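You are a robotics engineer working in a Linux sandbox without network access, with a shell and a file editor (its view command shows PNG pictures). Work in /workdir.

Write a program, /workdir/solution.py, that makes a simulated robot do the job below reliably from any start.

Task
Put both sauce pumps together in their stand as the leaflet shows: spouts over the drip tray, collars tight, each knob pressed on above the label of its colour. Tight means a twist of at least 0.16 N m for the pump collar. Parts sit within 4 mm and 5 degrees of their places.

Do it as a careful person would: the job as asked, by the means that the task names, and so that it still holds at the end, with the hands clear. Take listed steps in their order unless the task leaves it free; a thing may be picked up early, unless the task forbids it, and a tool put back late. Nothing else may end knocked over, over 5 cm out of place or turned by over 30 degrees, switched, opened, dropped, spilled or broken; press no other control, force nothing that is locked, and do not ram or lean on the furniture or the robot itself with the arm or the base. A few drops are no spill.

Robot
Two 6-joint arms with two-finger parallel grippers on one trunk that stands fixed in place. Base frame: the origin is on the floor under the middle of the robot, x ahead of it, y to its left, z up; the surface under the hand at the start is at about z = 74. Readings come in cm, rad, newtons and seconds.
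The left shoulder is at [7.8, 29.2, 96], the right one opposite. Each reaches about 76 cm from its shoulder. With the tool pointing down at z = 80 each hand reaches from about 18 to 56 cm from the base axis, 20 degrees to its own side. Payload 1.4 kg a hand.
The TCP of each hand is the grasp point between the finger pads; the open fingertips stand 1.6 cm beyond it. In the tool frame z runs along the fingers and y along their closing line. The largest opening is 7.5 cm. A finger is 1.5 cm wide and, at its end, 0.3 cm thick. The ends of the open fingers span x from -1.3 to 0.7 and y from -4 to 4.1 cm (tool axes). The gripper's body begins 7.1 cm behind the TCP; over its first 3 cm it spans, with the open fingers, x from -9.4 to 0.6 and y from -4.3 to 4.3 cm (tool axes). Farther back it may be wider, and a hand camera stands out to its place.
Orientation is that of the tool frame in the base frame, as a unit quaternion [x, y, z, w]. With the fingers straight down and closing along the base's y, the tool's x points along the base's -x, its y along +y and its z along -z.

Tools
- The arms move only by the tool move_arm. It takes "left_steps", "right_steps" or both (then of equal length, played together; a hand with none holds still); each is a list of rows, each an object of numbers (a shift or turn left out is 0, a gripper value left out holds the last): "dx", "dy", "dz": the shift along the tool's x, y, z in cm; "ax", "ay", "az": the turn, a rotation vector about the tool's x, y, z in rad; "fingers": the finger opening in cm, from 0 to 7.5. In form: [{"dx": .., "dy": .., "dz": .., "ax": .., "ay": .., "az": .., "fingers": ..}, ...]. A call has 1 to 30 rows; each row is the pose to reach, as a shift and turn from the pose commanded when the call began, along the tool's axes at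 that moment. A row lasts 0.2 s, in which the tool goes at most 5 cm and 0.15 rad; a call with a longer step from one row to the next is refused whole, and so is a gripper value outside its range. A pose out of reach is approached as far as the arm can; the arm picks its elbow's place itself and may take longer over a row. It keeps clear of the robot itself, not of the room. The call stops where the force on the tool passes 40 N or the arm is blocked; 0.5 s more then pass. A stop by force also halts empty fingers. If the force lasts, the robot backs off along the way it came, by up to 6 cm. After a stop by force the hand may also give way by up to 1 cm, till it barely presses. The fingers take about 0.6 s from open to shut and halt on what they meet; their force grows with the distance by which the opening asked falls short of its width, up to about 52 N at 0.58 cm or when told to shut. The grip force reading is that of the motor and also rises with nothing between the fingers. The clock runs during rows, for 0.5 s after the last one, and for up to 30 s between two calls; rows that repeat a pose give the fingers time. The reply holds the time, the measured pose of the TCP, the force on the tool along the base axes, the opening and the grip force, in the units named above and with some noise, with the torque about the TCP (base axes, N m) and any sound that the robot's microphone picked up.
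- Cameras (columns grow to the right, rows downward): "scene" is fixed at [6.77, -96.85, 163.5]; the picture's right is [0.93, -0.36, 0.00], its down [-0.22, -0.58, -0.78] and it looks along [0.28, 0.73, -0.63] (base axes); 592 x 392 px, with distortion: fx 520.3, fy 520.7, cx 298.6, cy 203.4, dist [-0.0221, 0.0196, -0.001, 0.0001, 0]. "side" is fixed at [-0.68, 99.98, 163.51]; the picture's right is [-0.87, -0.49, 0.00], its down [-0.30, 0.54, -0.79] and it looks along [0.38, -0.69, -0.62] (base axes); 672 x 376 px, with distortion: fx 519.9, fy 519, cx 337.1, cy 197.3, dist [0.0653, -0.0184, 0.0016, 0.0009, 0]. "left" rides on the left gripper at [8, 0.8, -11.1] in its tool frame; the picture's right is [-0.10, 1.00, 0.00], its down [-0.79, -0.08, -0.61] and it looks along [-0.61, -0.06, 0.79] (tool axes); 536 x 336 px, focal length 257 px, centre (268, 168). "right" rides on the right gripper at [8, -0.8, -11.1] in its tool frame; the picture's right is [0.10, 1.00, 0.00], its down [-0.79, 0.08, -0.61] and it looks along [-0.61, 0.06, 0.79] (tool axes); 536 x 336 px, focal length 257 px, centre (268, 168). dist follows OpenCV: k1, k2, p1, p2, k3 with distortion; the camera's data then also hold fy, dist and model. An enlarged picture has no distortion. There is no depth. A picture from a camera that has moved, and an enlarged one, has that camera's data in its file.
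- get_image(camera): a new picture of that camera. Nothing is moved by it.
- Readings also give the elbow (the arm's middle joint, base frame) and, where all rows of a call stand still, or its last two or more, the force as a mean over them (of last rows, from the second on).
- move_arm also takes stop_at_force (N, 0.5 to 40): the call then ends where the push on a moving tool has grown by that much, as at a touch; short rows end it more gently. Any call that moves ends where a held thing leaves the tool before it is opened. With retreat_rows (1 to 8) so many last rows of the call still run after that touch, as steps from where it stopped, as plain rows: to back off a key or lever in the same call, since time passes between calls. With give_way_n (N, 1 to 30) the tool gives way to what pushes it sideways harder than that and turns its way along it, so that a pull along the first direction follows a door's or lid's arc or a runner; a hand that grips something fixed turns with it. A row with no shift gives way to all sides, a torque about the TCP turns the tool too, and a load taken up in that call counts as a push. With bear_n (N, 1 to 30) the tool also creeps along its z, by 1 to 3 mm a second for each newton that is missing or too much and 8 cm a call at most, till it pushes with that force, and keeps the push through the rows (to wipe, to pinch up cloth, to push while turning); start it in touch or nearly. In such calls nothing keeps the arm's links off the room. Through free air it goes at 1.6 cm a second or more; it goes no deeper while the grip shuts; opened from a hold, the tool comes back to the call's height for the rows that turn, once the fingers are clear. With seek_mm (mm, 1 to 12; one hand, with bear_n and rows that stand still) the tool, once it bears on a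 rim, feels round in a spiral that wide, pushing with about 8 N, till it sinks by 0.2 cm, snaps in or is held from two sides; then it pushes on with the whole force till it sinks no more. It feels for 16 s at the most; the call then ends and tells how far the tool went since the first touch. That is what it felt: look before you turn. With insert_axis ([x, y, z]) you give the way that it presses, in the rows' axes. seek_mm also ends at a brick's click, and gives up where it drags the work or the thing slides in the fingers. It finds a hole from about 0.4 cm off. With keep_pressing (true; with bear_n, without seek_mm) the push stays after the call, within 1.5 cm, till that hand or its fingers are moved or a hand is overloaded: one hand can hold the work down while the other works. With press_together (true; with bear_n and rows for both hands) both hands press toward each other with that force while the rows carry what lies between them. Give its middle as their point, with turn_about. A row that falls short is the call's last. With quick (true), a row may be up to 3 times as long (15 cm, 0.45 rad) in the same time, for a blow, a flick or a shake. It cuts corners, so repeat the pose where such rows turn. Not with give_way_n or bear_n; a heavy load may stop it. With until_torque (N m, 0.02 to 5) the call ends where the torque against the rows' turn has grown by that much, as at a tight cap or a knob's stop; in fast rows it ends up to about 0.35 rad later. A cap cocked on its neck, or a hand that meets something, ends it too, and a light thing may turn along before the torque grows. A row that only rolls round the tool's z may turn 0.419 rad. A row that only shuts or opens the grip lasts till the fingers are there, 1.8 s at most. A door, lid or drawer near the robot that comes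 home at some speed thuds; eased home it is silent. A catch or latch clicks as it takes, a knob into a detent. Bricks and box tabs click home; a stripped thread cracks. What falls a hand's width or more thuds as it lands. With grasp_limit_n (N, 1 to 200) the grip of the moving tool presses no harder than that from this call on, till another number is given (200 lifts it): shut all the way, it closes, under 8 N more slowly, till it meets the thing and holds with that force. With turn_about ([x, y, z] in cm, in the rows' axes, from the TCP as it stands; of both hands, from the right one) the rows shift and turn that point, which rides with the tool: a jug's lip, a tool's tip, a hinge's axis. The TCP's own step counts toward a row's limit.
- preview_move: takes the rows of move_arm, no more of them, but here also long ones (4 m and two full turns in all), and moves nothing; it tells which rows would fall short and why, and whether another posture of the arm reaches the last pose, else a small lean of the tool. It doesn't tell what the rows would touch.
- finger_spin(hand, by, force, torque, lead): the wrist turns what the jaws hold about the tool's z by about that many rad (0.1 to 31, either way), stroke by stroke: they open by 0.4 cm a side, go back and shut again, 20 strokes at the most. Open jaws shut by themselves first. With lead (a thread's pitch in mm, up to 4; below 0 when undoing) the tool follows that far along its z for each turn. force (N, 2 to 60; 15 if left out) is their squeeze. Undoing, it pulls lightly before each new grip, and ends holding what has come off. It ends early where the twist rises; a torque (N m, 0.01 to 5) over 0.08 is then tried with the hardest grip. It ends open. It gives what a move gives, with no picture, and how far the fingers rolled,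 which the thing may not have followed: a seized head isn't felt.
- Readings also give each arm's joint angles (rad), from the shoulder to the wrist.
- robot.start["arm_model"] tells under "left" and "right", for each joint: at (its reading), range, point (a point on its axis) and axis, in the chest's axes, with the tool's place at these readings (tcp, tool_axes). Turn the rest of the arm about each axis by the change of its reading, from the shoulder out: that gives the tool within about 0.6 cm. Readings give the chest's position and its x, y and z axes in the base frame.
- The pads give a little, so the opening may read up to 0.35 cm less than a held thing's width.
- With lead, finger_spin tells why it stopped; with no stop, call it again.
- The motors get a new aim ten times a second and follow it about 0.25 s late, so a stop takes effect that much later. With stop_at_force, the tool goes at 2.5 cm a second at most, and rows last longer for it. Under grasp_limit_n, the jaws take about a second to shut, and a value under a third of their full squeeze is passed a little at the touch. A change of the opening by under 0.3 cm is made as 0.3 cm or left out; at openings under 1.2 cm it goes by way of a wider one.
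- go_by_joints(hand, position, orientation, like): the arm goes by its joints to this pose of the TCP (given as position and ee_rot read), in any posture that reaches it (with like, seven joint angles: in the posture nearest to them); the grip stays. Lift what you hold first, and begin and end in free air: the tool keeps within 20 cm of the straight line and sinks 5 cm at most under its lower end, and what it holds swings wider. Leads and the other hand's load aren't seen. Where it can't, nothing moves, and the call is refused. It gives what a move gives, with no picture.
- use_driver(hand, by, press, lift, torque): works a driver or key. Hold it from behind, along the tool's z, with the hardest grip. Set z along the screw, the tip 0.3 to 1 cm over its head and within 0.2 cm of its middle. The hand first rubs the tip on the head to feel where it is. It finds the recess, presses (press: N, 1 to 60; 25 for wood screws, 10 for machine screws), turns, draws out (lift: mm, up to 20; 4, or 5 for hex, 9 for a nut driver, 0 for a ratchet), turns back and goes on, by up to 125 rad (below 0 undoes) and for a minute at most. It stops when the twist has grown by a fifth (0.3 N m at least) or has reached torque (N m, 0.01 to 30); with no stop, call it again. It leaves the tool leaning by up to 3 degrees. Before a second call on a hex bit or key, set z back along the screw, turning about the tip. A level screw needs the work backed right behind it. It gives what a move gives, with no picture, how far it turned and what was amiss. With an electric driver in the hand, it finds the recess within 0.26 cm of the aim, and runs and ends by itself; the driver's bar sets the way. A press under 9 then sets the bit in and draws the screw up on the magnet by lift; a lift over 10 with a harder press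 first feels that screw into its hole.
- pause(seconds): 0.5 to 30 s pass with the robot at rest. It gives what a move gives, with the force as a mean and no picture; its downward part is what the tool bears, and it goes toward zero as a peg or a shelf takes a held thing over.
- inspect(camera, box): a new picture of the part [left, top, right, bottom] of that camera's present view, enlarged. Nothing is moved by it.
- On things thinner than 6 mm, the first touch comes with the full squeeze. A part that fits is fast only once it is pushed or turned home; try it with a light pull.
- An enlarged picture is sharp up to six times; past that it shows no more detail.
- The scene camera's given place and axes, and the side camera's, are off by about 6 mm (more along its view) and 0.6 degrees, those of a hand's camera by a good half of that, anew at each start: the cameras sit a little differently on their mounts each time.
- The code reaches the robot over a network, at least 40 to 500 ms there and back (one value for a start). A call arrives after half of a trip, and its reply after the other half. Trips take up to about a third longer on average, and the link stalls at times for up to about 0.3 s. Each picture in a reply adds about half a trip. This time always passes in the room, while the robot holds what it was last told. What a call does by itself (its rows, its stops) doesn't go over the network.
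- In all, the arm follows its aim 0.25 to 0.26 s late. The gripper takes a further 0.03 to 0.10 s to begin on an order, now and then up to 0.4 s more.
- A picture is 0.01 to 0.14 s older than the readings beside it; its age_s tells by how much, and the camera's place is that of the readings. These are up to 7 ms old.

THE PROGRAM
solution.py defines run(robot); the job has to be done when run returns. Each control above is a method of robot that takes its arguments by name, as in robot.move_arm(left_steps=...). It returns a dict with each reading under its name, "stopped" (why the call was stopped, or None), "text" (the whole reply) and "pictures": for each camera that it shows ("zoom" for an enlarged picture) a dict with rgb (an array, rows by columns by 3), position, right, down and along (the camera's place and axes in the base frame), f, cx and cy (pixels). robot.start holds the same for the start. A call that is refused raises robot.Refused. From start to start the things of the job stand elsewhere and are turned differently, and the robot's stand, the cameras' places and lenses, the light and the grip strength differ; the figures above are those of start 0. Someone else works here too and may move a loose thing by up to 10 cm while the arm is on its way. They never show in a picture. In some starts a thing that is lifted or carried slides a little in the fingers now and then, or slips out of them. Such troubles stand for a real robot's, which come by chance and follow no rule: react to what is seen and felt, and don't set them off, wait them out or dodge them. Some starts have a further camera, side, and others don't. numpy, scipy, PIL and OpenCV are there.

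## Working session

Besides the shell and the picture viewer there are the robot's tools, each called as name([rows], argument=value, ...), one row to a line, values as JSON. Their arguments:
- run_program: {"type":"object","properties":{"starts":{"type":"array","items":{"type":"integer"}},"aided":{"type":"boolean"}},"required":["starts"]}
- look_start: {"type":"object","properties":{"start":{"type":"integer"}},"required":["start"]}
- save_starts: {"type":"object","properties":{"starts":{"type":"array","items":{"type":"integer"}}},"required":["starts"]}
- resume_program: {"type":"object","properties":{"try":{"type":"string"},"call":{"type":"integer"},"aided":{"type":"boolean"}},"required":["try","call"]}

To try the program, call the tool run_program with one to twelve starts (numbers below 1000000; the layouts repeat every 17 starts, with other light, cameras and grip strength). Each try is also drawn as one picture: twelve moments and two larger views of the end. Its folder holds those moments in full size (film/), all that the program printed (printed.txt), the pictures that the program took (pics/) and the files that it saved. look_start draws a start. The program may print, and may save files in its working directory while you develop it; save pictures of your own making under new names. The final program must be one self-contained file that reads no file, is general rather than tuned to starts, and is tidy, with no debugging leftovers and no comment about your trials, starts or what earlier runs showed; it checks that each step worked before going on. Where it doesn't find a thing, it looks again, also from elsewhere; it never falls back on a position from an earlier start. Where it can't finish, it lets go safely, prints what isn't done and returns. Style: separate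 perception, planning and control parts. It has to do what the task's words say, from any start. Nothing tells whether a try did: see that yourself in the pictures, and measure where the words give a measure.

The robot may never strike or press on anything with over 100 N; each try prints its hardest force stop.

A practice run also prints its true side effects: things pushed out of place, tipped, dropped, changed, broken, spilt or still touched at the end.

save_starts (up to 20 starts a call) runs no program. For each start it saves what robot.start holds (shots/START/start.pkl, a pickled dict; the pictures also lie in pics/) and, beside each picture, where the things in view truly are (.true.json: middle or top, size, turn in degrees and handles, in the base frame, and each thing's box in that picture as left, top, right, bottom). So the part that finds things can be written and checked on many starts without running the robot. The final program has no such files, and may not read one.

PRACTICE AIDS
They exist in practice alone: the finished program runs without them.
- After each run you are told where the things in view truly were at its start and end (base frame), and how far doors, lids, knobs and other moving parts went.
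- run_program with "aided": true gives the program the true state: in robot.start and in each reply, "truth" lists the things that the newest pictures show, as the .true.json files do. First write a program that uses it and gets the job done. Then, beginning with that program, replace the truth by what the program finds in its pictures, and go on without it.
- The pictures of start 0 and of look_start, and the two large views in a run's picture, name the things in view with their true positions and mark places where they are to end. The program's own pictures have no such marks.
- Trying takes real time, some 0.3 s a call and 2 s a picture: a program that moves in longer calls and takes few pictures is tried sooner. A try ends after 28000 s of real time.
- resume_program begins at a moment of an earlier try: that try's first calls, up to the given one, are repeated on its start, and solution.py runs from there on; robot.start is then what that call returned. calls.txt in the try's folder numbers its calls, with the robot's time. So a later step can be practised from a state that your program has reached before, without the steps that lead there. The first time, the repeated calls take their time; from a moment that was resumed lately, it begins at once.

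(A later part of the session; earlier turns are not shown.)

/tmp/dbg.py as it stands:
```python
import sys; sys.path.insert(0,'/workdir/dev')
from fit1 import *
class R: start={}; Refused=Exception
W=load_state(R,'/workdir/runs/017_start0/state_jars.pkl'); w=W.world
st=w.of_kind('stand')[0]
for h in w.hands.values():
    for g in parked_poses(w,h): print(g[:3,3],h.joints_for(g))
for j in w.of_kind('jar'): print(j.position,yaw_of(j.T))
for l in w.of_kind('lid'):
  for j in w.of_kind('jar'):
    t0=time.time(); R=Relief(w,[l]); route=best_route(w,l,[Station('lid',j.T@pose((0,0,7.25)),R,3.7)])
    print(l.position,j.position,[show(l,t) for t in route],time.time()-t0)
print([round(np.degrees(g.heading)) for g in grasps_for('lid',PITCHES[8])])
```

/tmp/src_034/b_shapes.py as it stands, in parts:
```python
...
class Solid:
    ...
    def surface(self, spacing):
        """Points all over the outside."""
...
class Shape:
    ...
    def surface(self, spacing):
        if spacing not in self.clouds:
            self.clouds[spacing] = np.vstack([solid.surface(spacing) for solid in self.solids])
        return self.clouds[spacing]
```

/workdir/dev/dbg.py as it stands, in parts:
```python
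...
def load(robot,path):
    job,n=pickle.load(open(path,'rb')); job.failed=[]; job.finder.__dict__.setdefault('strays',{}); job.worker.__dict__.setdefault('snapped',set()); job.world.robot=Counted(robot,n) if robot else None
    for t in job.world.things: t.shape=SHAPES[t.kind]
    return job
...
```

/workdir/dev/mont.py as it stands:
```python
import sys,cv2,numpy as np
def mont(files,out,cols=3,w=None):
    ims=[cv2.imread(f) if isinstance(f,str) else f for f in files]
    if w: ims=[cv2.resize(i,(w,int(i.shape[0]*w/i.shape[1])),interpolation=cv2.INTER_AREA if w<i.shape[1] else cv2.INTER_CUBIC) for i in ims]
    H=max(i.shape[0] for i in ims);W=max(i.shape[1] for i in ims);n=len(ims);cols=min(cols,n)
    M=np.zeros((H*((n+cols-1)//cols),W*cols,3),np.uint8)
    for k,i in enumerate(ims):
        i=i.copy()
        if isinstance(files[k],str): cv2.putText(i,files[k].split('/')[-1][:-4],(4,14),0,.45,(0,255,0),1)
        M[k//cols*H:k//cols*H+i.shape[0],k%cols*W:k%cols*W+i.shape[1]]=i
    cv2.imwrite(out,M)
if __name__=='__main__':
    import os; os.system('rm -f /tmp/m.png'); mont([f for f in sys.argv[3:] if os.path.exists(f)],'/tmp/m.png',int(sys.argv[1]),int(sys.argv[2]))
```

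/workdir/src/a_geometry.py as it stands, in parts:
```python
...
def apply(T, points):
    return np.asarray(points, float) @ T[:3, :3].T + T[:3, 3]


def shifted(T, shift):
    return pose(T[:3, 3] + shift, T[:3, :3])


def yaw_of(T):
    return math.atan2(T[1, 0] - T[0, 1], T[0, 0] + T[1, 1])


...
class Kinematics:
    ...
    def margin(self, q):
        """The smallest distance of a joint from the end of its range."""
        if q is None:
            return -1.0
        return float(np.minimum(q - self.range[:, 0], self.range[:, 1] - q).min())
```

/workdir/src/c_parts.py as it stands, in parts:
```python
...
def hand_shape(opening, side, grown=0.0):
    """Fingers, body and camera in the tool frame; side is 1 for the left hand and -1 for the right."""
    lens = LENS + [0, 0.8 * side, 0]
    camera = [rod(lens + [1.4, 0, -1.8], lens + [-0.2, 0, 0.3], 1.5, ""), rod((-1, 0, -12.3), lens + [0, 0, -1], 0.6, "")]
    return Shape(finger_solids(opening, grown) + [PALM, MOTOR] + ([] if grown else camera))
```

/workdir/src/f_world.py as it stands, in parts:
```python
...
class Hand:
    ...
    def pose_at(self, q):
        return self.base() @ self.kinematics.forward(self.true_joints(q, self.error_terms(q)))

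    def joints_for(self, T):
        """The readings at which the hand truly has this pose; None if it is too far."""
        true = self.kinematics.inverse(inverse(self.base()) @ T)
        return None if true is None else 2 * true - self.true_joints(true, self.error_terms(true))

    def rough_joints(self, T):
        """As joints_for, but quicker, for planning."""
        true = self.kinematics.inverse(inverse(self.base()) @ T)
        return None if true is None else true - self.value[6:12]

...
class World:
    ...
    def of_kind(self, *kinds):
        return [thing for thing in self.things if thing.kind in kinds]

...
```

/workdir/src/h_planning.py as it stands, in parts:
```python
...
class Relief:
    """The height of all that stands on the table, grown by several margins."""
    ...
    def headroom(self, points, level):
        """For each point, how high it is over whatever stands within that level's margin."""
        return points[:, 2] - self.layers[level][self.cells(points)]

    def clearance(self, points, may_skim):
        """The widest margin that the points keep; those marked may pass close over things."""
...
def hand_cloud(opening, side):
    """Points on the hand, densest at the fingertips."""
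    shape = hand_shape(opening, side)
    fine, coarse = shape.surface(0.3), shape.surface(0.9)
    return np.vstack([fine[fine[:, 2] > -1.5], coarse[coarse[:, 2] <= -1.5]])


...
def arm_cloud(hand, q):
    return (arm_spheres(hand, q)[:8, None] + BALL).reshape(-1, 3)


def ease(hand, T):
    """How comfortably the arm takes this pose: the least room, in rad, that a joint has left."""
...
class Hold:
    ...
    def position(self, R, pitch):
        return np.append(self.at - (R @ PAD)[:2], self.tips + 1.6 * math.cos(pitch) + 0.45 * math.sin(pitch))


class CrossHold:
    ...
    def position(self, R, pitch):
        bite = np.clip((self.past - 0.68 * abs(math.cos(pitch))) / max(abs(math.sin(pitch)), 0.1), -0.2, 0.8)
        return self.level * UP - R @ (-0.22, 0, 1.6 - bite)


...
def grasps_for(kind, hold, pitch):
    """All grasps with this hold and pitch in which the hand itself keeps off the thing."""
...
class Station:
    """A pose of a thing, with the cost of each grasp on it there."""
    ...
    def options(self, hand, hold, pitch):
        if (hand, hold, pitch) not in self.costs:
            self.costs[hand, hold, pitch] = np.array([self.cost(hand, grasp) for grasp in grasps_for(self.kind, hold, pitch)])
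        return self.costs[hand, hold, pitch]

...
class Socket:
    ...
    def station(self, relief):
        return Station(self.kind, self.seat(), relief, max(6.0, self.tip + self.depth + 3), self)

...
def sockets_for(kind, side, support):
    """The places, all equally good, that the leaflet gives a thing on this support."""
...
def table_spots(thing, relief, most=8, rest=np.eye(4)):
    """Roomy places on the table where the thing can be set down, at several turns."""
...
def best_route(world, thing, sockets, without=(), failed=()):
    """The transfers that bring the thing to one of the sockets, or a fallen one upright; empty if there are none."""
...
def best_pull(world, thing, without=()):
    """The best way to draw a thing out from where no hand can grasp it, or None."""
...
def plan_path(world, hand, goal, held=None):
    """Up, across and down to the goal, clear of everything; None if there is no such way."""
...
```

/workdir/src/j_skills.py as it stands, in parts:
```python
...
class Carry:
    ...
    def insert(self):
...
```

```bash
cd /workdir && cat > /tmp/a87.py <<'EOF'
import sys; sys.path.insert(0,'/workdir/dev')
from dbg import *
import glob
job=load(None,glob.glob('/workdir/runs/038_start87/state_*explored.pkl')[0]); w=job.world
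for t in w.things: print(t.kind,t.position.round(1),round(np.degrees(yaw_of(t.T))))
tray=w.of_kind('tray')[0]; relief=Relief(w,[tray]); src=Station('tray',tray.T,relief)
socks=sockets_for('tray',0,job.stand)
for hand in w.hands.values():
    print(hand.name, hand.kinematics.base)
    for hold in HOLDS['tray']:
        print(' pick',[np.round(src.options(hand,hold,p),1).tolist() for p in PITCHES])
        for s in socks: print(' place',[np.round(s.station(relief).options(hand,hold,p),1).tolist() for p in PITCHES])
print(len(table_spots(tray,relief)))
im=cv2.imread('/workdir/runs/038_start87/ground.png'); cv2.imwrite('/tmp/m.png',cv2.resize(im,None,fx=1.5,fy=1.5,interpolation=0))
EOF
timeout 200 python3 /tmp/a87.py
```

```text
stand [50.6  7.1 74. ] 1
jar [ 53.9 -13.9  74. ] 2
tray [28.3  7.7 74. ] 1
lid [ 55.7 -25.6  74. ] 5
knob [ 39.1 -23.7  74. ] 0
collar [41.2 -8.1 74. ] 0
barrel [26.7 25.  74. ] 0
barrel [58.2 15.6 74. ] 0
rack [34.3 33.9 74. ] 1
jar [45.9 26.6 74. ] 8
plunger [34.4 25.7 74.4] 0
plunger [34.3 36.7 74.4] 0
lid [50. 39. 74.] 4
knob [ 30.9 -21.9  74. ] 0
collar [ 26.2 -12.5  74. ] 0
left [ 6.01 29.99 91.92]
 pick [[inf], [inf], [inf], [inf], [inf], [inf], [inf], [inf], [inf], [inf], [inf], [inf], [inf], [], [], []]
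 place [[2.8], [1.8], [1.8], [1.5], [1.5], [1.5], [1.5], [1.5], [1.5], [1.6], [1.6], [2.0], [inf], [], [], []]
 place [[inf], [inf], [inf], [inf], [inf], [inf], [inf], [inf], [inf], [inf], [inf], [inf], [inf], [], [], []]
 pick [[inf], [inf], [inf], [inf], [inf], [inf], [inf], [inf], [inf], [inf], [inf], [inf], [inf], [], [], []]
 place [[inf], [inf], [inf], [inf], [inf], [inf], [inf], [inf], [inf], [inf], [inf], [inf], [inf], [], [], []]
 place [[2.8], [1.8], [1.8], [1.5], [1.5], [1.5], [1.5], [1.5], [1.5], [1.6], [1.6], [2.0], [inf], [], [], []]
right [  6.01 -30.01  91.92]
 pick [[inf], [inf], [inf], [inf], [inf], [inf], [inf], [inf], [inf], [inf], [inf], [inf], [inf], [], [], []]
 place [[5.0], [2.8], [2.4], [1.8], [1.7], [1.6], [1.6], [1.6], [1.6], [1.6], [1.7], [2.1], [inf], [], [], []]
 place [[inf], [inf], [inf], [inf], [inf], [inf], [inf], [inf], [inf], [inf], [inf], [inf], [inf], [], [], []]
 pick [[inf], [inf], [inf], [inf], [inf], [inf], [inf], [inf], [inf], [inf], [inf], [inf], [inf], [], [], []]
 place [[inf], [inf], [inf], [inf], [inf], [inf], [inf], [inf], [inf], [inf], [inf], [inf], [inf], [], [], []]
 place [[5.0], [2.8], [2.4], [1.8], [1.7], [1.6], [1.6], [1.6], [1.6], [1.6], [1.7], [2.1], [inf], [], [], []]
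11
```

View /tmp/m.png

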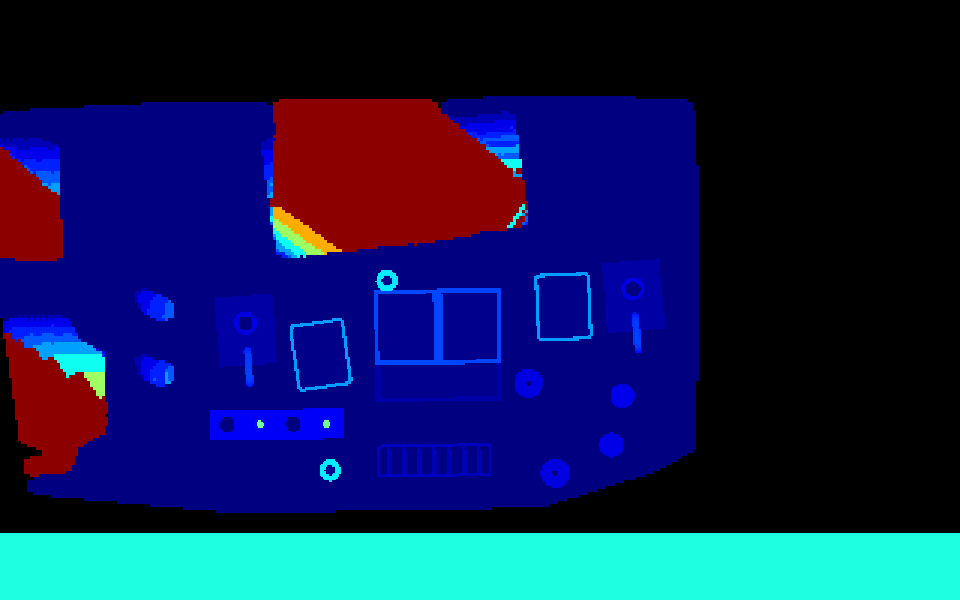

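```bash
cd /workdir && cat >> /tmp/a87.py <<'EOF'
print('----')
for hand in w.hands.values():
  for hold in HOLDS['tray']:
    for p in range(-30,40,5):
        gs=grasps_for('tray',hold,math.radians(p))
        if not gs: print(p,'nograsp'); continue
        T=tray.T@gs[0].tool; q=hand.rough_joints(T); cloud=hand_cloud(hold.opening,hand.side)
        print(hand.name,round(hold.headings[0]),p,'ease %.2f %.2f'%(ease(hand,T),ease(hand,shifted(T,6*UP))),'clear',relief.clearance(apply(T,cloud),cloud[:,2]>-.5),None if q is None else (relief.headroom(arm_cloud(hand,q),-1).min().round(1),q.round(2)))
print(hand.kinematics.__dict__.keys())
EOF
timeout 200 python3 /tmp/a87.py | sed -n '/----/,$p'; sed -n '/^class Kinematics/,/^class /p' src/*.py | head -120
```

```text
----
-30 nograsp
-25 nograsp
-20 nograsp
-15 nograsp
left 0 -10 ease 0.70 0.64 clear 1.8 (np.float64(11.0), array([0.66, 0.72, 1.83, 0.7 , 1.42, 0.62]))
left 0 -5 ease 0.74 0.71 clear 1.8 (np.float64(11.9), array([0.68, 0.65, 1.92, 0.61, 1.48, 0.66]))
left 0 0 ease 0.78 0.74 clear 1.0 (np.float64(14.2), array([0.71, 0.59, 1.99, 0.53, 1.53, 0.68]))
left 0 5 ease 0.81 0.78 clear 0.6 (np.float64(14.8), array([0.74, 0.54, 2.07, 0.44, 1.59, 0.71]))
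left 0 10 ease 0.85 0.81 clear 0.0 (np.float64(18.4), array([0.77, 0.49, 2.14, 0.36, 1.65, 0.74]))
left 0 15 ease 0.85 0.85 clear 0.0 (np.float64(22.4), array([0.81, 0.45, 2.21, 0.27, 1.72, 0.77]))
left 0 20 ease 0.78 0.86 clear 0.0 (np.float64(19.4), array([0.84, 0.42, 2.27, 0.19, 1.79, 0.79]))
left 0 25 ease 0.72 0.80 clear 0.0 (np.float64(15.3), array([0.88, 0.39, 2.33, 0.1 , 1.87, 0.81]))
left 0 30 ease 0.66 0.74 clear 0.0 (np.float64(13.9), array([0.92, 0.38, 2.39, 0.02, 1.94, 0.83]))
left 0 35 ease 0.61 0.68 clear 0.0 (np.float64(6.8), array([ 0.96,  0.37,  2.44, -0.07,  2.03,  0.85]))
-30 nograsp
-25 nograsp
-20 nograsp
-15 nograsp
left 3 -10 ease -0.16 -0.17 clear 1.0 (np.float64(6.2), array([ 0.95,  0.43,  2.35,  0.23,  1.67, -2.22]))
left 3 -5 ease -0.20 -0.20 clear 1.8 (np.float64(17.8), array([ 0.91,  0.44,  2.29,  0.33,  1.6 , -2.26]))
left 3 0 ease -0.24 -0.24 clear 1.8 (np.float64(19.0), array([ 0.87,  0.46,  2.23,  0.43,  1.53, -2.3 ]))
left 3 5 ease -0.28 -0.28 clear 1.8 (np.float64(22.1), array([ 0.83,  0.49,  2.16,  0.52,  1.46, -2.34]))
left 3 10 ease -0.32 -0.32 clear 1.8 (np.float64(22.6), array([ 0.8 ,  0.52,  2.09,  0.62,  1.4 , -2.38]))
left 3 15 ease -0.36 -0.37 clear 1.8 (np.float64(17.1), array([ 0.76,  0.57,  2.02,  0.72,  1.35, -2.42]))
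left 3 20 ease -0.41 -0.41 clear 1.8 (np.float64(13.7), array([ 0.73,  0.62,  1.94,  0.82,  1.3 , -2.47]))
left 3 25 ease -0.46 -0.46 clear 1.8 (np.float64(13.1), array([ 0.7 ,  0.68,  1.85,  0.93,  1.25, -2.52]))
left 3 30 ease -0.51 -0.51 clear 1.0 (np.float64(11.0), array([ 0.68,  0.74,  1.76,  1.03,  1.21, -2.57]))
left 3 35 ease -0.56 -0.56 clear 0.3 (np.float64(10.1), array([ 0.65,  0.81,  1.67,  1.14,  1.17, -2.62]))
-30 nograsp
-25 nograsp
-20 nograsp
-15 nograsp
right 0 -10 ease 0.34 0.30 clear 1.8 (np.float64(11.1), array([0.91, 1.08, 1.12, 1.05, 1.43, 0.91]))
right 0 -5 ease 0.39 0.36 clear 1.8 (np.float64(12.0), array([0.93, 1.01, 1.23, 0.95, 1.5 , 0.94]))
right 0 0 ease 0.44 0.40 clear 1.0 (np.float64(14.2), array([0.96, 0.95, 1.32, 0.86, 1.57, 0.96]))
right 0 5 ease 0.48 0.45 clear 0.6 (np.float64(14.8), array([0.99, 0.89, 1.41, 0.78, 1.64, 0.99]))
right 0 10 ease 0.52 0.49 clear 0.0 (np.float64(18.2), array([1.01, 0.85, 1.49, 0.7 , 1.72, 1.01]))
right 0 15 ease 0.56 0.52 clear 0.0 (np.float64(19.9), array([1.04, 0.81, 1.56, 0.63, 1.79, 1.03]))
right 0 20 ease 0.59 0.56 clear 0.0 (np.float64(20.2), array([1.07, 0.78, 1.62, 0.56, 1.87, 1.05]))
right 0 25 ease 0.62 0.59 clear 0.0 (np.float64(17.4), array([1.11, 0.75, 1.68, 0.49, 1.95, 1.07]))
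right 0 30 ease 0.65 0.62 clear 0.0 (np.float64(14.2), array([1.14, 0.73, 1.74, 0.42, 2.04, 1.09]))
right 0 35 ease 0.67 0.64 clear 0.0 (np.float64(6.8), array([1.17, 0.72, 1.79, 0.35, 2.12, 1.1 ]))
-30 nograsp
-25 nograsp
-20 nograsp
-15 nograsp
right 3 -10 ease 0.08 0.07 clear 1.0 (np.float64(6.3), array([ 1.16,  0.78,  1.7 ,  0.58,  1.73, -1.98]))
right 3 -5 ease 0.05 0.05 clear 1.8 (np.float64(16.7), array([ 1.13,  0.79,  1.64,  0.66,  1.65, -2.01]))
right 3 0 ease 0.02 0.02 clear 1.8 (np.float64(16.9), array([ 1.1 ,  0.81,  1.58,  0.74,  1.57, -2.04]))
right 3 5 ease -0.02 -0.02 clear 1.8 (np.float64(19.4), array([ 1.07,  0.84,  1.51,  0.83,  1.49, -2.07]))
right 3 10 ease -0.05 -0.05 clear 1.8 (np.float64(21.5), array([ 1.03,  0.88,  1.43,  0.92,  1.42, -2.11]))
right 3 15 ease -0.09 -0.09 clear 1.8 (np.float64(17.3), array([ 1.01,  0.92,  1.35,  1.01,  1.35, -2.15]))
right 3 20 ease -0.13 -0.14 clear 1.8 (np.float64(14.0), array([ 0.98,  0.97,  1.25,  1.11,  1.28, -2.19]))
right 3 25 ease -0.18 -0.18 clear 1.8 (np.float64(13.5), array([ 0.95,  1.04,  1.14,  1.23,  1.22, -2.24]))
right 3 30 ease -0.23 -0.23 clear 1.0 (np.float64(11.3), array([ 0.93,  1.11,  1.01,  1.35,  1.16, -2.29]))
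right 3 35 ease -0.28 -0.28 clear 0.3 (np.float64(10.5), array([ 0.9 ,  1.21,  0.86,  1.49,  1.11, -2.34]))
dict_keys(['at', 'range', 'points', 'axes', 'tool', 'base', 'wrist', 'wrist_in_tool', 'heading', 'shoulder', 'upper', 'fore', 'stub', 'swing', 'stretched'])
class Kinematics:
    """Forward and inverse kinematics of one arm, from the robot's own arm model."""

    MOVING = [0, 1, 3, 4, 5, 6]

    def __init__(self, model, chest_position, chest_axes):
        chest = pose(chest_position, np.array(chest_axes, float).T)
        pick = lambda key: np.array(model[key], float)[self.MOVING]
        self.at, self.range = pick("at"), pick("range")
        self.points = apply(chest, pick("point"))
        self.axes = unit(pick("axis") @ chest[:3, :3].T)
        u, _, vt = np.linalg.svd(np.array(model["tool_axes"], float).T)
        self.tool = chest @ pose(model["tcp"], u @ vt)
        self.base = self.points[0]
        p, a = self.points, self.axes
        along = np.linalg.lstsq(np.stack([a[4], -a[5]], 1), p[5] - p[4], rcond=None)[0]
        self.wrist = p[4] + along[0] * a[4]
        self.wrist_in_tool = apply(inverse(self.tool), self.wrist)
        radial = np.cross(a[1], UP)
        self.heading = math.atan2(radial[1], radial[0])
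        plane = lambda v: complex(v @ radial, v[2])
        self.shoulder = plane(p[1] - p[0])
        self.upper, self.fore = plane(p[2] - p[1]), plane(p[3] - p[2])
        self.stub, self.swing = plane(self.wrist - p[3]), plane(a[4])
        self.stretched = self.at[2] - np.angle(self.upper / self.fore)

    def frames(self, q):
        """How each link has moved from the model's posture."""
        T, out = np.eye(4), []
        for point, axis, angle in zip(self.points, self.axes, np.asarray(q) - self.at):
            R = rot(axis * angle)
            T = T @ pose(point - R @ point, R)
            out.append(T)
        return out

    def forward(self, q):
        return self.frames(q)[-1] @ self.tool

    def joints_in_space(self, q):
        frames = self.frames(q)
        points = np.array([apply(F, p) for F, p in zip(frames, self.points)])
        axes = np.array([F[:3, :3] @ a for F, a in zip(frames, self.axes)])
        return points, axes, frames[-1] @ self.tool

    def jacobian(self, q):
        points, axes, T = self.joints_in_space(q)
        return np.vstack([np.cross(axes, T[:3, 3] - points).T, axes.T])

    def load(self, q):
        """The torque (N m) that the arm's own weight roughly puts on each joint."""
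        p, axes, T = self.joints_in_space(q)
        centres = np.array([(p[1] + 3 * p[2]) / 4, (p[2] + 2 * p[3]) / 3, p[4], apply(T, (-4.4, 0, -11))])
        weights = np.array([10.0, 9.0, 4.0, 9.0]) * (np.arange(6)[:, None] <= np.array([1, 2, 3, 5]))
        lever = weights @ centres - weights.sum(1)[:, None] * p
        return (lever[:, 0] * axes[:, 1] - lever[:, 1] * axes[:, 0]) / 100

    def inverse(self, T):
        """Joint angles (elbow up) for a tool pose, or None beyond the arm's length; ranges are not checked."""
        a = self.axes
        wrist = apply(T, self.wrist_in_tool) - self.base
        heading = math.atan2(wrist[1], wrist[0])
        R = rot((0, 0, self.heading - heading)) @ T[:3, :3] @ self.tool[:3, :3].T
        radial = np.cross(a[1], UP)
        roll_axis = R @ a[5]
        side = np.sign(np.cross(a[1], a[5]) @ a[4])
        swing = unit(np.cross(a[1], roll_axis)) * side
        lean = np.angle(complex(swing @ radial, swing[2]) / self.swing)
        goal = complex(math.hypot(wrist[0], wrist[1]), wrist[2]) - self.shoulder - self.stub * np.exp(1j * lean)
        l1, l2, d = abs(self.upper), abs(self.fore), abs(goal)
        if not abs(l1 - l2) < d < l1 + l2:
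            return None
        upper = np.angle(goal) + math.acos((l1 * l1 + d * d - l2 * l2) / (2 * l1 * d))
        fore = np.angle(goal - l1 * np.exp(1j * upper))
        turns = -np.array([upper - np.angle(self.upper), fore - np.angle(self.fore), lean])
        R = rot(-a[1] * turns[2]) @ R
        about = lambda axis, u, v: math.atan2(np.cross(u, v) @ axis, u @ v - (u @ axis) * (v @ axis))
        q5 = about(a[4], a[5], R @ a[5])
        q6 = about(a[5], a[4], rot(-a[4] * q5) @ R @ a[4])
        change = [(heading - self.heading) * np.sign(a[0, 2]), turns[0], turns[1] - turns[0],
                  turns[2] - turns[1], q5, q6]
        middle = self.range.mean(1)
        return middle + wrap(self.at + change - middle)

    def margin(self, q):
        """The smallest distance of a joint from the end of its range."""
        if q is None:
            return -1.0
        return float(np.minimum(q - self.range[:, 0], self.range[:, 1] - q).min())
from a_geometry import *  # build:drop

# ---------------------------------------------------------------- shapes of the things

FACETS = np.array([(math.cos(a), math.sin(a)) for a in np.arange(16) * math.pi / 8])


def disc(radius, x=0.0, y=0.0):
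    """A cross-section is (x, y, half length, half width, corner radius)."""
    return np.array([x, y, radius, radius, radius])


def rect(x0, x1, y0, y1, corner=0.0):
    return np.array([(x0 + x1) / 2, (y0 + y1) / 2, (x1 - x0) / 2, (y1 - y0) / 2, corner])


def centred(length, width, corner=0.0):
    return np.array([0.0, 0.0, length / 2, width / 2, corner])


def section_distance(section, xy):
    q = np.abs(xy - section[..., :2]) - section[..., 2:4] + section[..., 4:5]
    outside = np.maximum(q, 0)
    return np.hypot(outside[..., 0], outside[..., 1]) + np.minimum(q.max(-1), 0) - section[..., 4]


def section_lines(section, z):
    """The outline of a cross-section as runs of (points, tangents)."""
    x, y, a, b, r = section
    runs = []
    for k, (sx, sy) in enumerate(((1, 1), (-1, 1), (-1, -1), (1, -1))):
        corner = np.array([x + sx * (a - r), y + sy * (b - r), z])
```

```bash
cd /workdir && grep -n -B12 -A6 "SHORT" runs/038_start88/log.txt | cut -c1-330 | head -60
```

```text
200-[276]      truth lid [-0.07  0.04  0.05] tilt 1 1
201-[276]    in hand [-0.11 -0.    0.07] [-0.05  0.22 -0.16]
202-[280]    lined up [3.5, 1.5, 0.8, 2.1, 0.4] [0.01 0.02 1.19] [0.46 0.47 0.62]
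203-[281]    down [0.18 0.05 0.8 ] 0.8
204-[282]    bear [-0.33 -0.16  0.12]
205-[290]      v107 scrilesi s0.85 u1.8  jar37/76/69 stan94/86/87
206-[290]      v108 scrilesi s0.86 u1.3  jar73/93/54 stan94/79/87
207-[290]      v109 scrilesi s0.83 u0.8  lid83/81/85/85
208-[290]      truth lid [ 0.02 -0.01 -0.02] tilt 0 0
209-[290]    released [-0.04  0.13  0.06] [ 0.03 -0.01 -0.17]
210-[290] SAVED lid-1
211-[290] MOVE barrel [26. 27. 74.] 0 tilt 0 cost 2.8 left p 34 h 60 -11 to [53.  7. 76.] -1 t268
212:[292] SHORT [('left hand out of reach, approached as far as the arm can', "row 14 (row 14: the arm would meet the robot's body; short by 0.5 cm and 0.122 rad)")]
213-[293] TROUBLE the arm was stopped on its way
214-[296] MOVE barrel [26. 27. 74.] 0 tilt 0 cost 3.8 left p 46 h -70 -21 to [53.  7. 76.] -1 t273
215-[301]      v110 scrilesi s0.87 u2.5  rack63/86/90/82 plun96 plun88/95 stan92 tray84
216-[301]      v111 scrilesi s0.76 u1.3  barr47/77/88/69
217-[301]      truth barrel [ 0.03 -0.01 -0.04] tilt 0 0
218-[303]      v112 scsi s0.82 u0.7  knob87/75 knob83/84 coll80/81 coll81/81 barr72/69
```

```bash
cd /workdir && ls runs/038_start81/*.pkl; cat > /tmp/a81.py <<'EOF'
import sys; sys.path.insert(0,'/workdir/dev')
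from dbg import *
import glob
job=load(None,glob.glob('/workdir/runs/038_start81/state_*plunger1.pkl')[0]); w=job.world
for t in w.things: print(t.kind,t.position.round(1),round(np.degrees(yaw_of(t.T))))
c=max(w.of_kind('collar'),key=lambda t:t.position[0])
for side in (1,-1):
    print(side,best_route(w,c,sockets_for('collar',side,job.fitted['plunger',side])))
pull=best_pull(w,c); print(pull.hand.name,pull.shift,(c.T@pull.tool).round(2))
hand=pull.hand; goal=shifted(c.T@pull.tool,3*UP)
for h in w.hands.values(): print(h.name,h.T[:3,3],h.opening)
print(plan_path(w,hand,goal) is None)
relief=Relief(w)
for op in (hand.opening,0):
  cloud=hand_shape(round(op),hand.side).surface(1.6)
  for height in range(0,32,2):
    q=hand.joints_for(shifted(goal,height*UP))
    if q is None: print(height,'none'); break
    points=np.vstack([apply(hand.pose_at(q),cloud),arm_cloud(hand,q)])
    print(op,height,round(hand.kinematics.margin(q),2),[relief.headroom(points,l).min().round(1) for l in (4,3,2)])
EOF
timeout 200 python3 /tmp/a81.py
```

```text
runs/038_start81/poor_0227_1.pkl
runs/038_start81/state_0037_explored.pkl
runs/038_start81/state_0067_tray0.pkl
runs/038_start81/state_0111_jar-1.pkl
runs/038_start81/state_0153_jar1.pkl
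runs/038_start81/state_0190_lid1.pkl
runs/038_start81/state_0227_lid-1.pkl
runs/038_start81/state_0272_barrel-1.pkl
runs/038_start81/state_0310_barrel1.pkl
runs/038_start81/state_0351_plunger-1.pkl
runs/038_start81/state_0391_plunger1.pkl
stand [56.6  6.5 74. ] 0
jar [56.8  1.1 74.4] 180
tray [47.6  6.4 74.4] 180
knob [ 44.5 -20.6  74. ] 0
knob [ 31.1 -28.3  74. ] 0
collar [ 35.9 -16.6  74. ] 0
collar [66.  -2.2 74. ] 0
rack [40.7 33.6 74. ] 0
jar [56.7 11.6 74.4] 0
lid [56.8 11.5 81.7] 0
lid [56.6  1.2 81.7] 0
barrel [58.1 11.5 75.6] -40
plunger [57.9  1.2 76.2] -10
plunger [58.2 11.6 76.2] -30
barrel [57.8  1.1 75.6] 59
1 []
-1 []
right [-5.   -8.66  0.  ] [[-0.54 -0.69  0.48 65.41]
 [-0.31  0.69  0.65 -2.87]
 [-0.78  0.2  -0.59 77.7 ]
 [ 0.    0.    0.    1.  ]]
left [57.47 11.85 92.79] 2.97
right [ 26.04 -33.27  96.1 ] 7.5
True
7.5 0 0.9 [np.float64(-17.6), np.float64(-14.8), np.float64(-12.9)]
7.5 2 0.9 [np.float64(-15.6), np.float64(-12.8), np.float64(-10.9)]
7.5 4 0.87 [np.float64(-13.6), np.float64(-10.8), np.float64(-8.9)]
7.5 6 0.83 [np.float64(-11.6), np.float64(-8.8), np.float64(-6.9)]
7.5 8 0.78 [np.float64(-9.6), np.float64(-6.8), np.float64(-4.9)]
7.5 10 0.71 [np.float64(-7.6), np.float64(-4.8), np.float64(-2.9)]
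7.5 12 0.62 [np.float64(-5.6), np.float64(-2.8), np.float64(-0.9)]
7.5 14 0.47 [np.float64(-3.6), np.float64(-0.8), np.float64(1.1)]
16 none
0 0 0.9 [np.float64(-11.0), np.float64(-11.0), np.float64(1.1)]
0 2 0.9 [np.float64(-9.0), np.float64(-9.0), np.float64(3.1)]
0 4 0.87 [np.float64(-7.0), np.float64(-7.0), np.float64(5.1)]
0 6 0.83 [np.float64(-5.0), np.float64(-5.0), np.float64(7.1)]
0 8 0.78 [np.float64(-3.0), np.float64(-3.0), np.float64(9.1)]
0 10 0.71 [np.float64(-1.0), np.float64(-1.0), np.float64(11.1)]
0 12 0.62 [np.float64(1.0), np.float64(1.0), np.float64(13.1)]
0 14 0.47 [np.float64(3.0), np.float64(3.0), np.float64(15.1)]
16 none
```

```bash
cd /workdir && sed -n '/SAVED explored/,/SAVED tray/p' runs/038_start91/log.txt | cut -c1-150 | grep -vE "^\[[0-9]+\]      v|^\[[0-9]+\]    no " | head -120
```

```text
[37] SAVED explored
[37] MOVE tray [ 39. -12.  74.] 168 tilt 0 cost 4.4 right p 14 h -12 0 to [ 53. -13.  74.] 180 t32
[41]      truth tray [ 0.03 -0.01 -0.01] tilt 0 0
[47]    closed 0.32 [1.2, 0.8]
[52]      truth tray [ 0.06  0.02 -0.07] tilt 2 2
[52]    in hand [-0.15 -0.02 -0.01] [-1.02 -0.04  0.19]
[56]      truth tray [ 0.05  0.02 -0.01] tilt 2 2
[56]    in hand [-0.13 -0.03 -0.03] [-1.58  0.06  0.1 ]
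[62]    lined up [9.5, 8.5, 8.3, 8.7, 8.0, 8.7, 8.8] [-0.28 -0.65  2.56] [0.65 0.35 0.75]
[63]    down [-0.28 -0.63  2.61] 0.8
[64]    bear [-0.23 -0.6   2.67]
[68]      truth tray [-0.23  0.05  0.03] tilt 2 2
[68]    in hand [-0.18 -0.04 -0.03] [-2.27  0.58  0.49]
[74]    lined up [7.3, 8.2, 6.6, 6.3, 5.5, 5.5, 5.0] [-0.38 -0.32  3.33] [0.58 0.58 0.66]
[75]    down [-0.37 -0.29  3.15] 0.8
[76]    bear [-0.28 -0.29  3.05]
[80]      truth tray [0.02 0.04 0.02] tilt 1 1
[80]    in hand [-0.14 -0.03 -0.05] [-1.52  0.65  0.08]
[86]    lined up [2.9, 2.8, 2.9, 2.5, 2.0, 1.2, 1.2] [0.04 0.1  3.5 ] [0.57 0.5  0.54]
[87]    down [-0.06  0.06  3.21] 0.8
[88]    bear [0.07 0.   3.11]
[92]      truth tray [ 0.   -0.02 -0.01] tilt 1 1
[92]    in hand [-0.15 -0.03 -0.05] [-1.09  0.69 -0.02]
[98]    lined up [3.3, 2.0, 2.6, 2.4, 0.9, 0.9, 2.5] [0.23 0.   3.79] [0.5  0.42 0.52]
[99]    down [-0.16 -0.07  3.33] 0.8
[100]    bear [ 0.01 -0.21  3.21]
[104]      truth tray [0.01 0.   0.01] tilt 1 1
[104]    in hand [-0.16 -0.02 -0.05] [-0.76  0.65 -0.03]
[110]    lined up [1.4, 1.2, 0.7, 2.3, 2.0, 1.4, 1.9] [-0.07  0.08  3.83] [0.57 0.44 0.63]
[111]    down [-0.13  0.08  3.54] 0.8
[112]    bear [0.12 0.12 3.21]
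[113]    down [-0.08 -0.06  3.17] 0.8
[114]    bear [ 0.06 -0.05  3.07]
[118]      truth tray [-0.02 -0.11 -0.22] tilt 0 0
[118]    in hand [-0.11 -0.02 -0.06] [-0.73  0.65 -0.08]
[120]    lined up [1.7, 0.9, 0.4] [-0.19 -0.06  3.73] [0.47 0.22 0.53]
[121]    down [-0.2  -0.21  3.32] 0.8
[122]    bear [-0.16 -0.19  3.26]
[126]      truth tray [-0.02 -0.02  0.  ] tilt 0 0
[126]    in hand [-0.16 -0.02 -0.06] [-0.64  0.69  0.  ]
[132]    lined up [2.1, 1.0, 1.3, 1.0, 1.2, 1.4, 1.9] [-0.03 -0.07  3.83] [0.58 0.49 0.59]
[133]    down [-0.02 -0.29  3.27] 0.8
[134]    down [-0.15 -0.29  3.22] 0.8
[135]    bear [ 0.04 -0.24  3.12]
[139]      truth tray [-0.01 -0.02 -0.02] tilt 0 0
[139]    in hand [-0.15 -0.01 -0.06] [-0.65  0.64 -0.02]
[142]    lined up [3.9, 2.1, 1.1, 0.6] [-0.05  0.23  3.7 ] [0.47 0.34 0.5 ]
[142] TROUBLE the tray does not go in
[153]    FOUND tray [ 39.6 -14.3  75.4] tilt 10 1.00 0.81 0.81
[156]    FOUND tray [ 39.8 -14.2  75.4] tilt 10 0.69 0.83 0.83
[159]    FOUND tray [ 39.9 -13.6  75.5] tilt 10 0.61 0.85 0.85
[159] MOVE tray [ 40. -14.  75.] 166 tilt 10 cost 6.6 right p 10 h -14 0 to [ 53. -13.  74.] 180 t161
[163]      truth tray [ 0.01 -0.01 -0.01] tilt 10 10
[164] TROUBLE the barrel is not where it was
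[275]    FOUND barrel [43.2 -5.9 75.2] tilt 79 0.65 0.80 0.80
[275]    FOUND barrel [43.2 -6.  75.2] tilt 79 0.62 0.81 0.81
[285] MOVE barrel [43. -6. 75.] 4 tilt 79 cost 3.0 right p 111 h 4 135 to [40. -2. 75.] 135 t261
[289]      truth barrel [-0.01 -0.01  0.  ] tilt 79 79
[299]    closed 3.33 [4.4, 1.7, 1.1, 0.9]
[305]      truth barrel [ 0.06 -0.16 -0.1 ] tilt 88 87
[305]    in hand [-0.13 -0.01 -0.1 ] [ 0.61 -0.57 -0.12]
[307]    down [ 0.   -0.12  0.01] 0.8
[314]      truth barrel [ 0.05 -0.08  0.01] tilt 88 88
[314]    released [-0.01 -0.11 -0.09] [-0.01  0.33 -0.82]
[314] MOVE tray [ 40. -14.  75.] 166 tilt 10 cost 3.4 right p 38 h -14 0 to [ 53. -13.  74.] 180 t286
[319]      truth tray [-0.03  0.   -0.01] tilt 10 10
[319] TROUBLE the tray is not where it was
[330]    FOUND tray [ 37.2 -19.9  74. ] tilt 0 0.87 0.84 0.84
[333]    FOUND tray [ 37.2 -19.8  74. ] tilt 0 0.62 0.86 0.86
[336] MOVE tray [ 37. -20.  74.] 169 tilt 0 cost 3.3 right p 34 h -11 0 to [ 53. -13.  74.] 180 t303
[340]      truth tray [-0.02  0.02 -0.  ] tilt 0 0
[346]    closed 0.28 [1.6, 0.9]
[351]      truth tray [-0.    0.    0.02] tilt 1 1
[351]    in hand [-0.13  0.    0.09] [ 0.03 -0.49  0.01]
[355]      truth tray [-0.07 -0.01  0.01] tilt 1 1
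[355]    in hand [-0.17 -0.    0.11] [-0.01 -0.32  0.07]
[358]    lined up [8.1, 1.7, 1.8, 0.4] [0.02 0.02 1.17] [0.54 0.36 0.63]
[359]    down [-0.02  0.01  0.42] 0.8
[360]    down [-0.19 -0.09 -0.03] 0.8
[367]      truth tray [-0.04 -0.02 -0.01] tilt 0 0
[367]    released [-0.02 -0.02 -0.02] [-0.02 -0.01 -0.34]
[367] SAVED tray0
```

```bash
cd /workdir && ls runs/038_start91/v00[4-9]* | head -30; python3 dev/mont.py 1 1400 runs/038_start91/v0052_*.jpg runs/038_start91/v0068_*.jpg >/dev/null; ls runs/038_start91/pics | sed -n 50,75p | tr '\n' ' '
```

```text
runs/038_start91/v0041_0042.jpg
runs/038_start91/v0041_0043.jpg
runs/038_start91/v0042_0044.jpg
runs/038_start91/v0045_0045.jpg
runs/038_start91/v0052_0046.jpg
runs/038_start91/v0052_0047.jpg
runs/038_start91/v0056_0048.jpg
runs/038_start91/v0056_0049.jpg
runs/038_start91/v0068_0050.jpg
runs/038_start91/v0068_0051.jpg
runs/038_start91/v0068_0052.jpg
runs/038_start91/v0080_0053.jpg
runs/038_start91/v0080_0054.jpg
runs/038_start91/v0092_0055.jpg
runs/038_start91/v0092_0056.jpg
027_zoom.png 029_zoom.json 029_zoom.png 032_zoom.json 032_zoom.png 034_zoom.json 034_zoom.png 037_zoom.json 037_zoom.png 039_zoom.json 039_zoom.png 042_zoom.json 042_zoom.png 044_zoom.json 044_zoom.png 045_zoom.json 045_zoom.png 046_zoom.json 046_zoom.png 047_zoom.json 047_zoom.png 051_zoom.json 051_zoom.png 058_zoom.json 058_zoom.png 059_zoom.json 
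```

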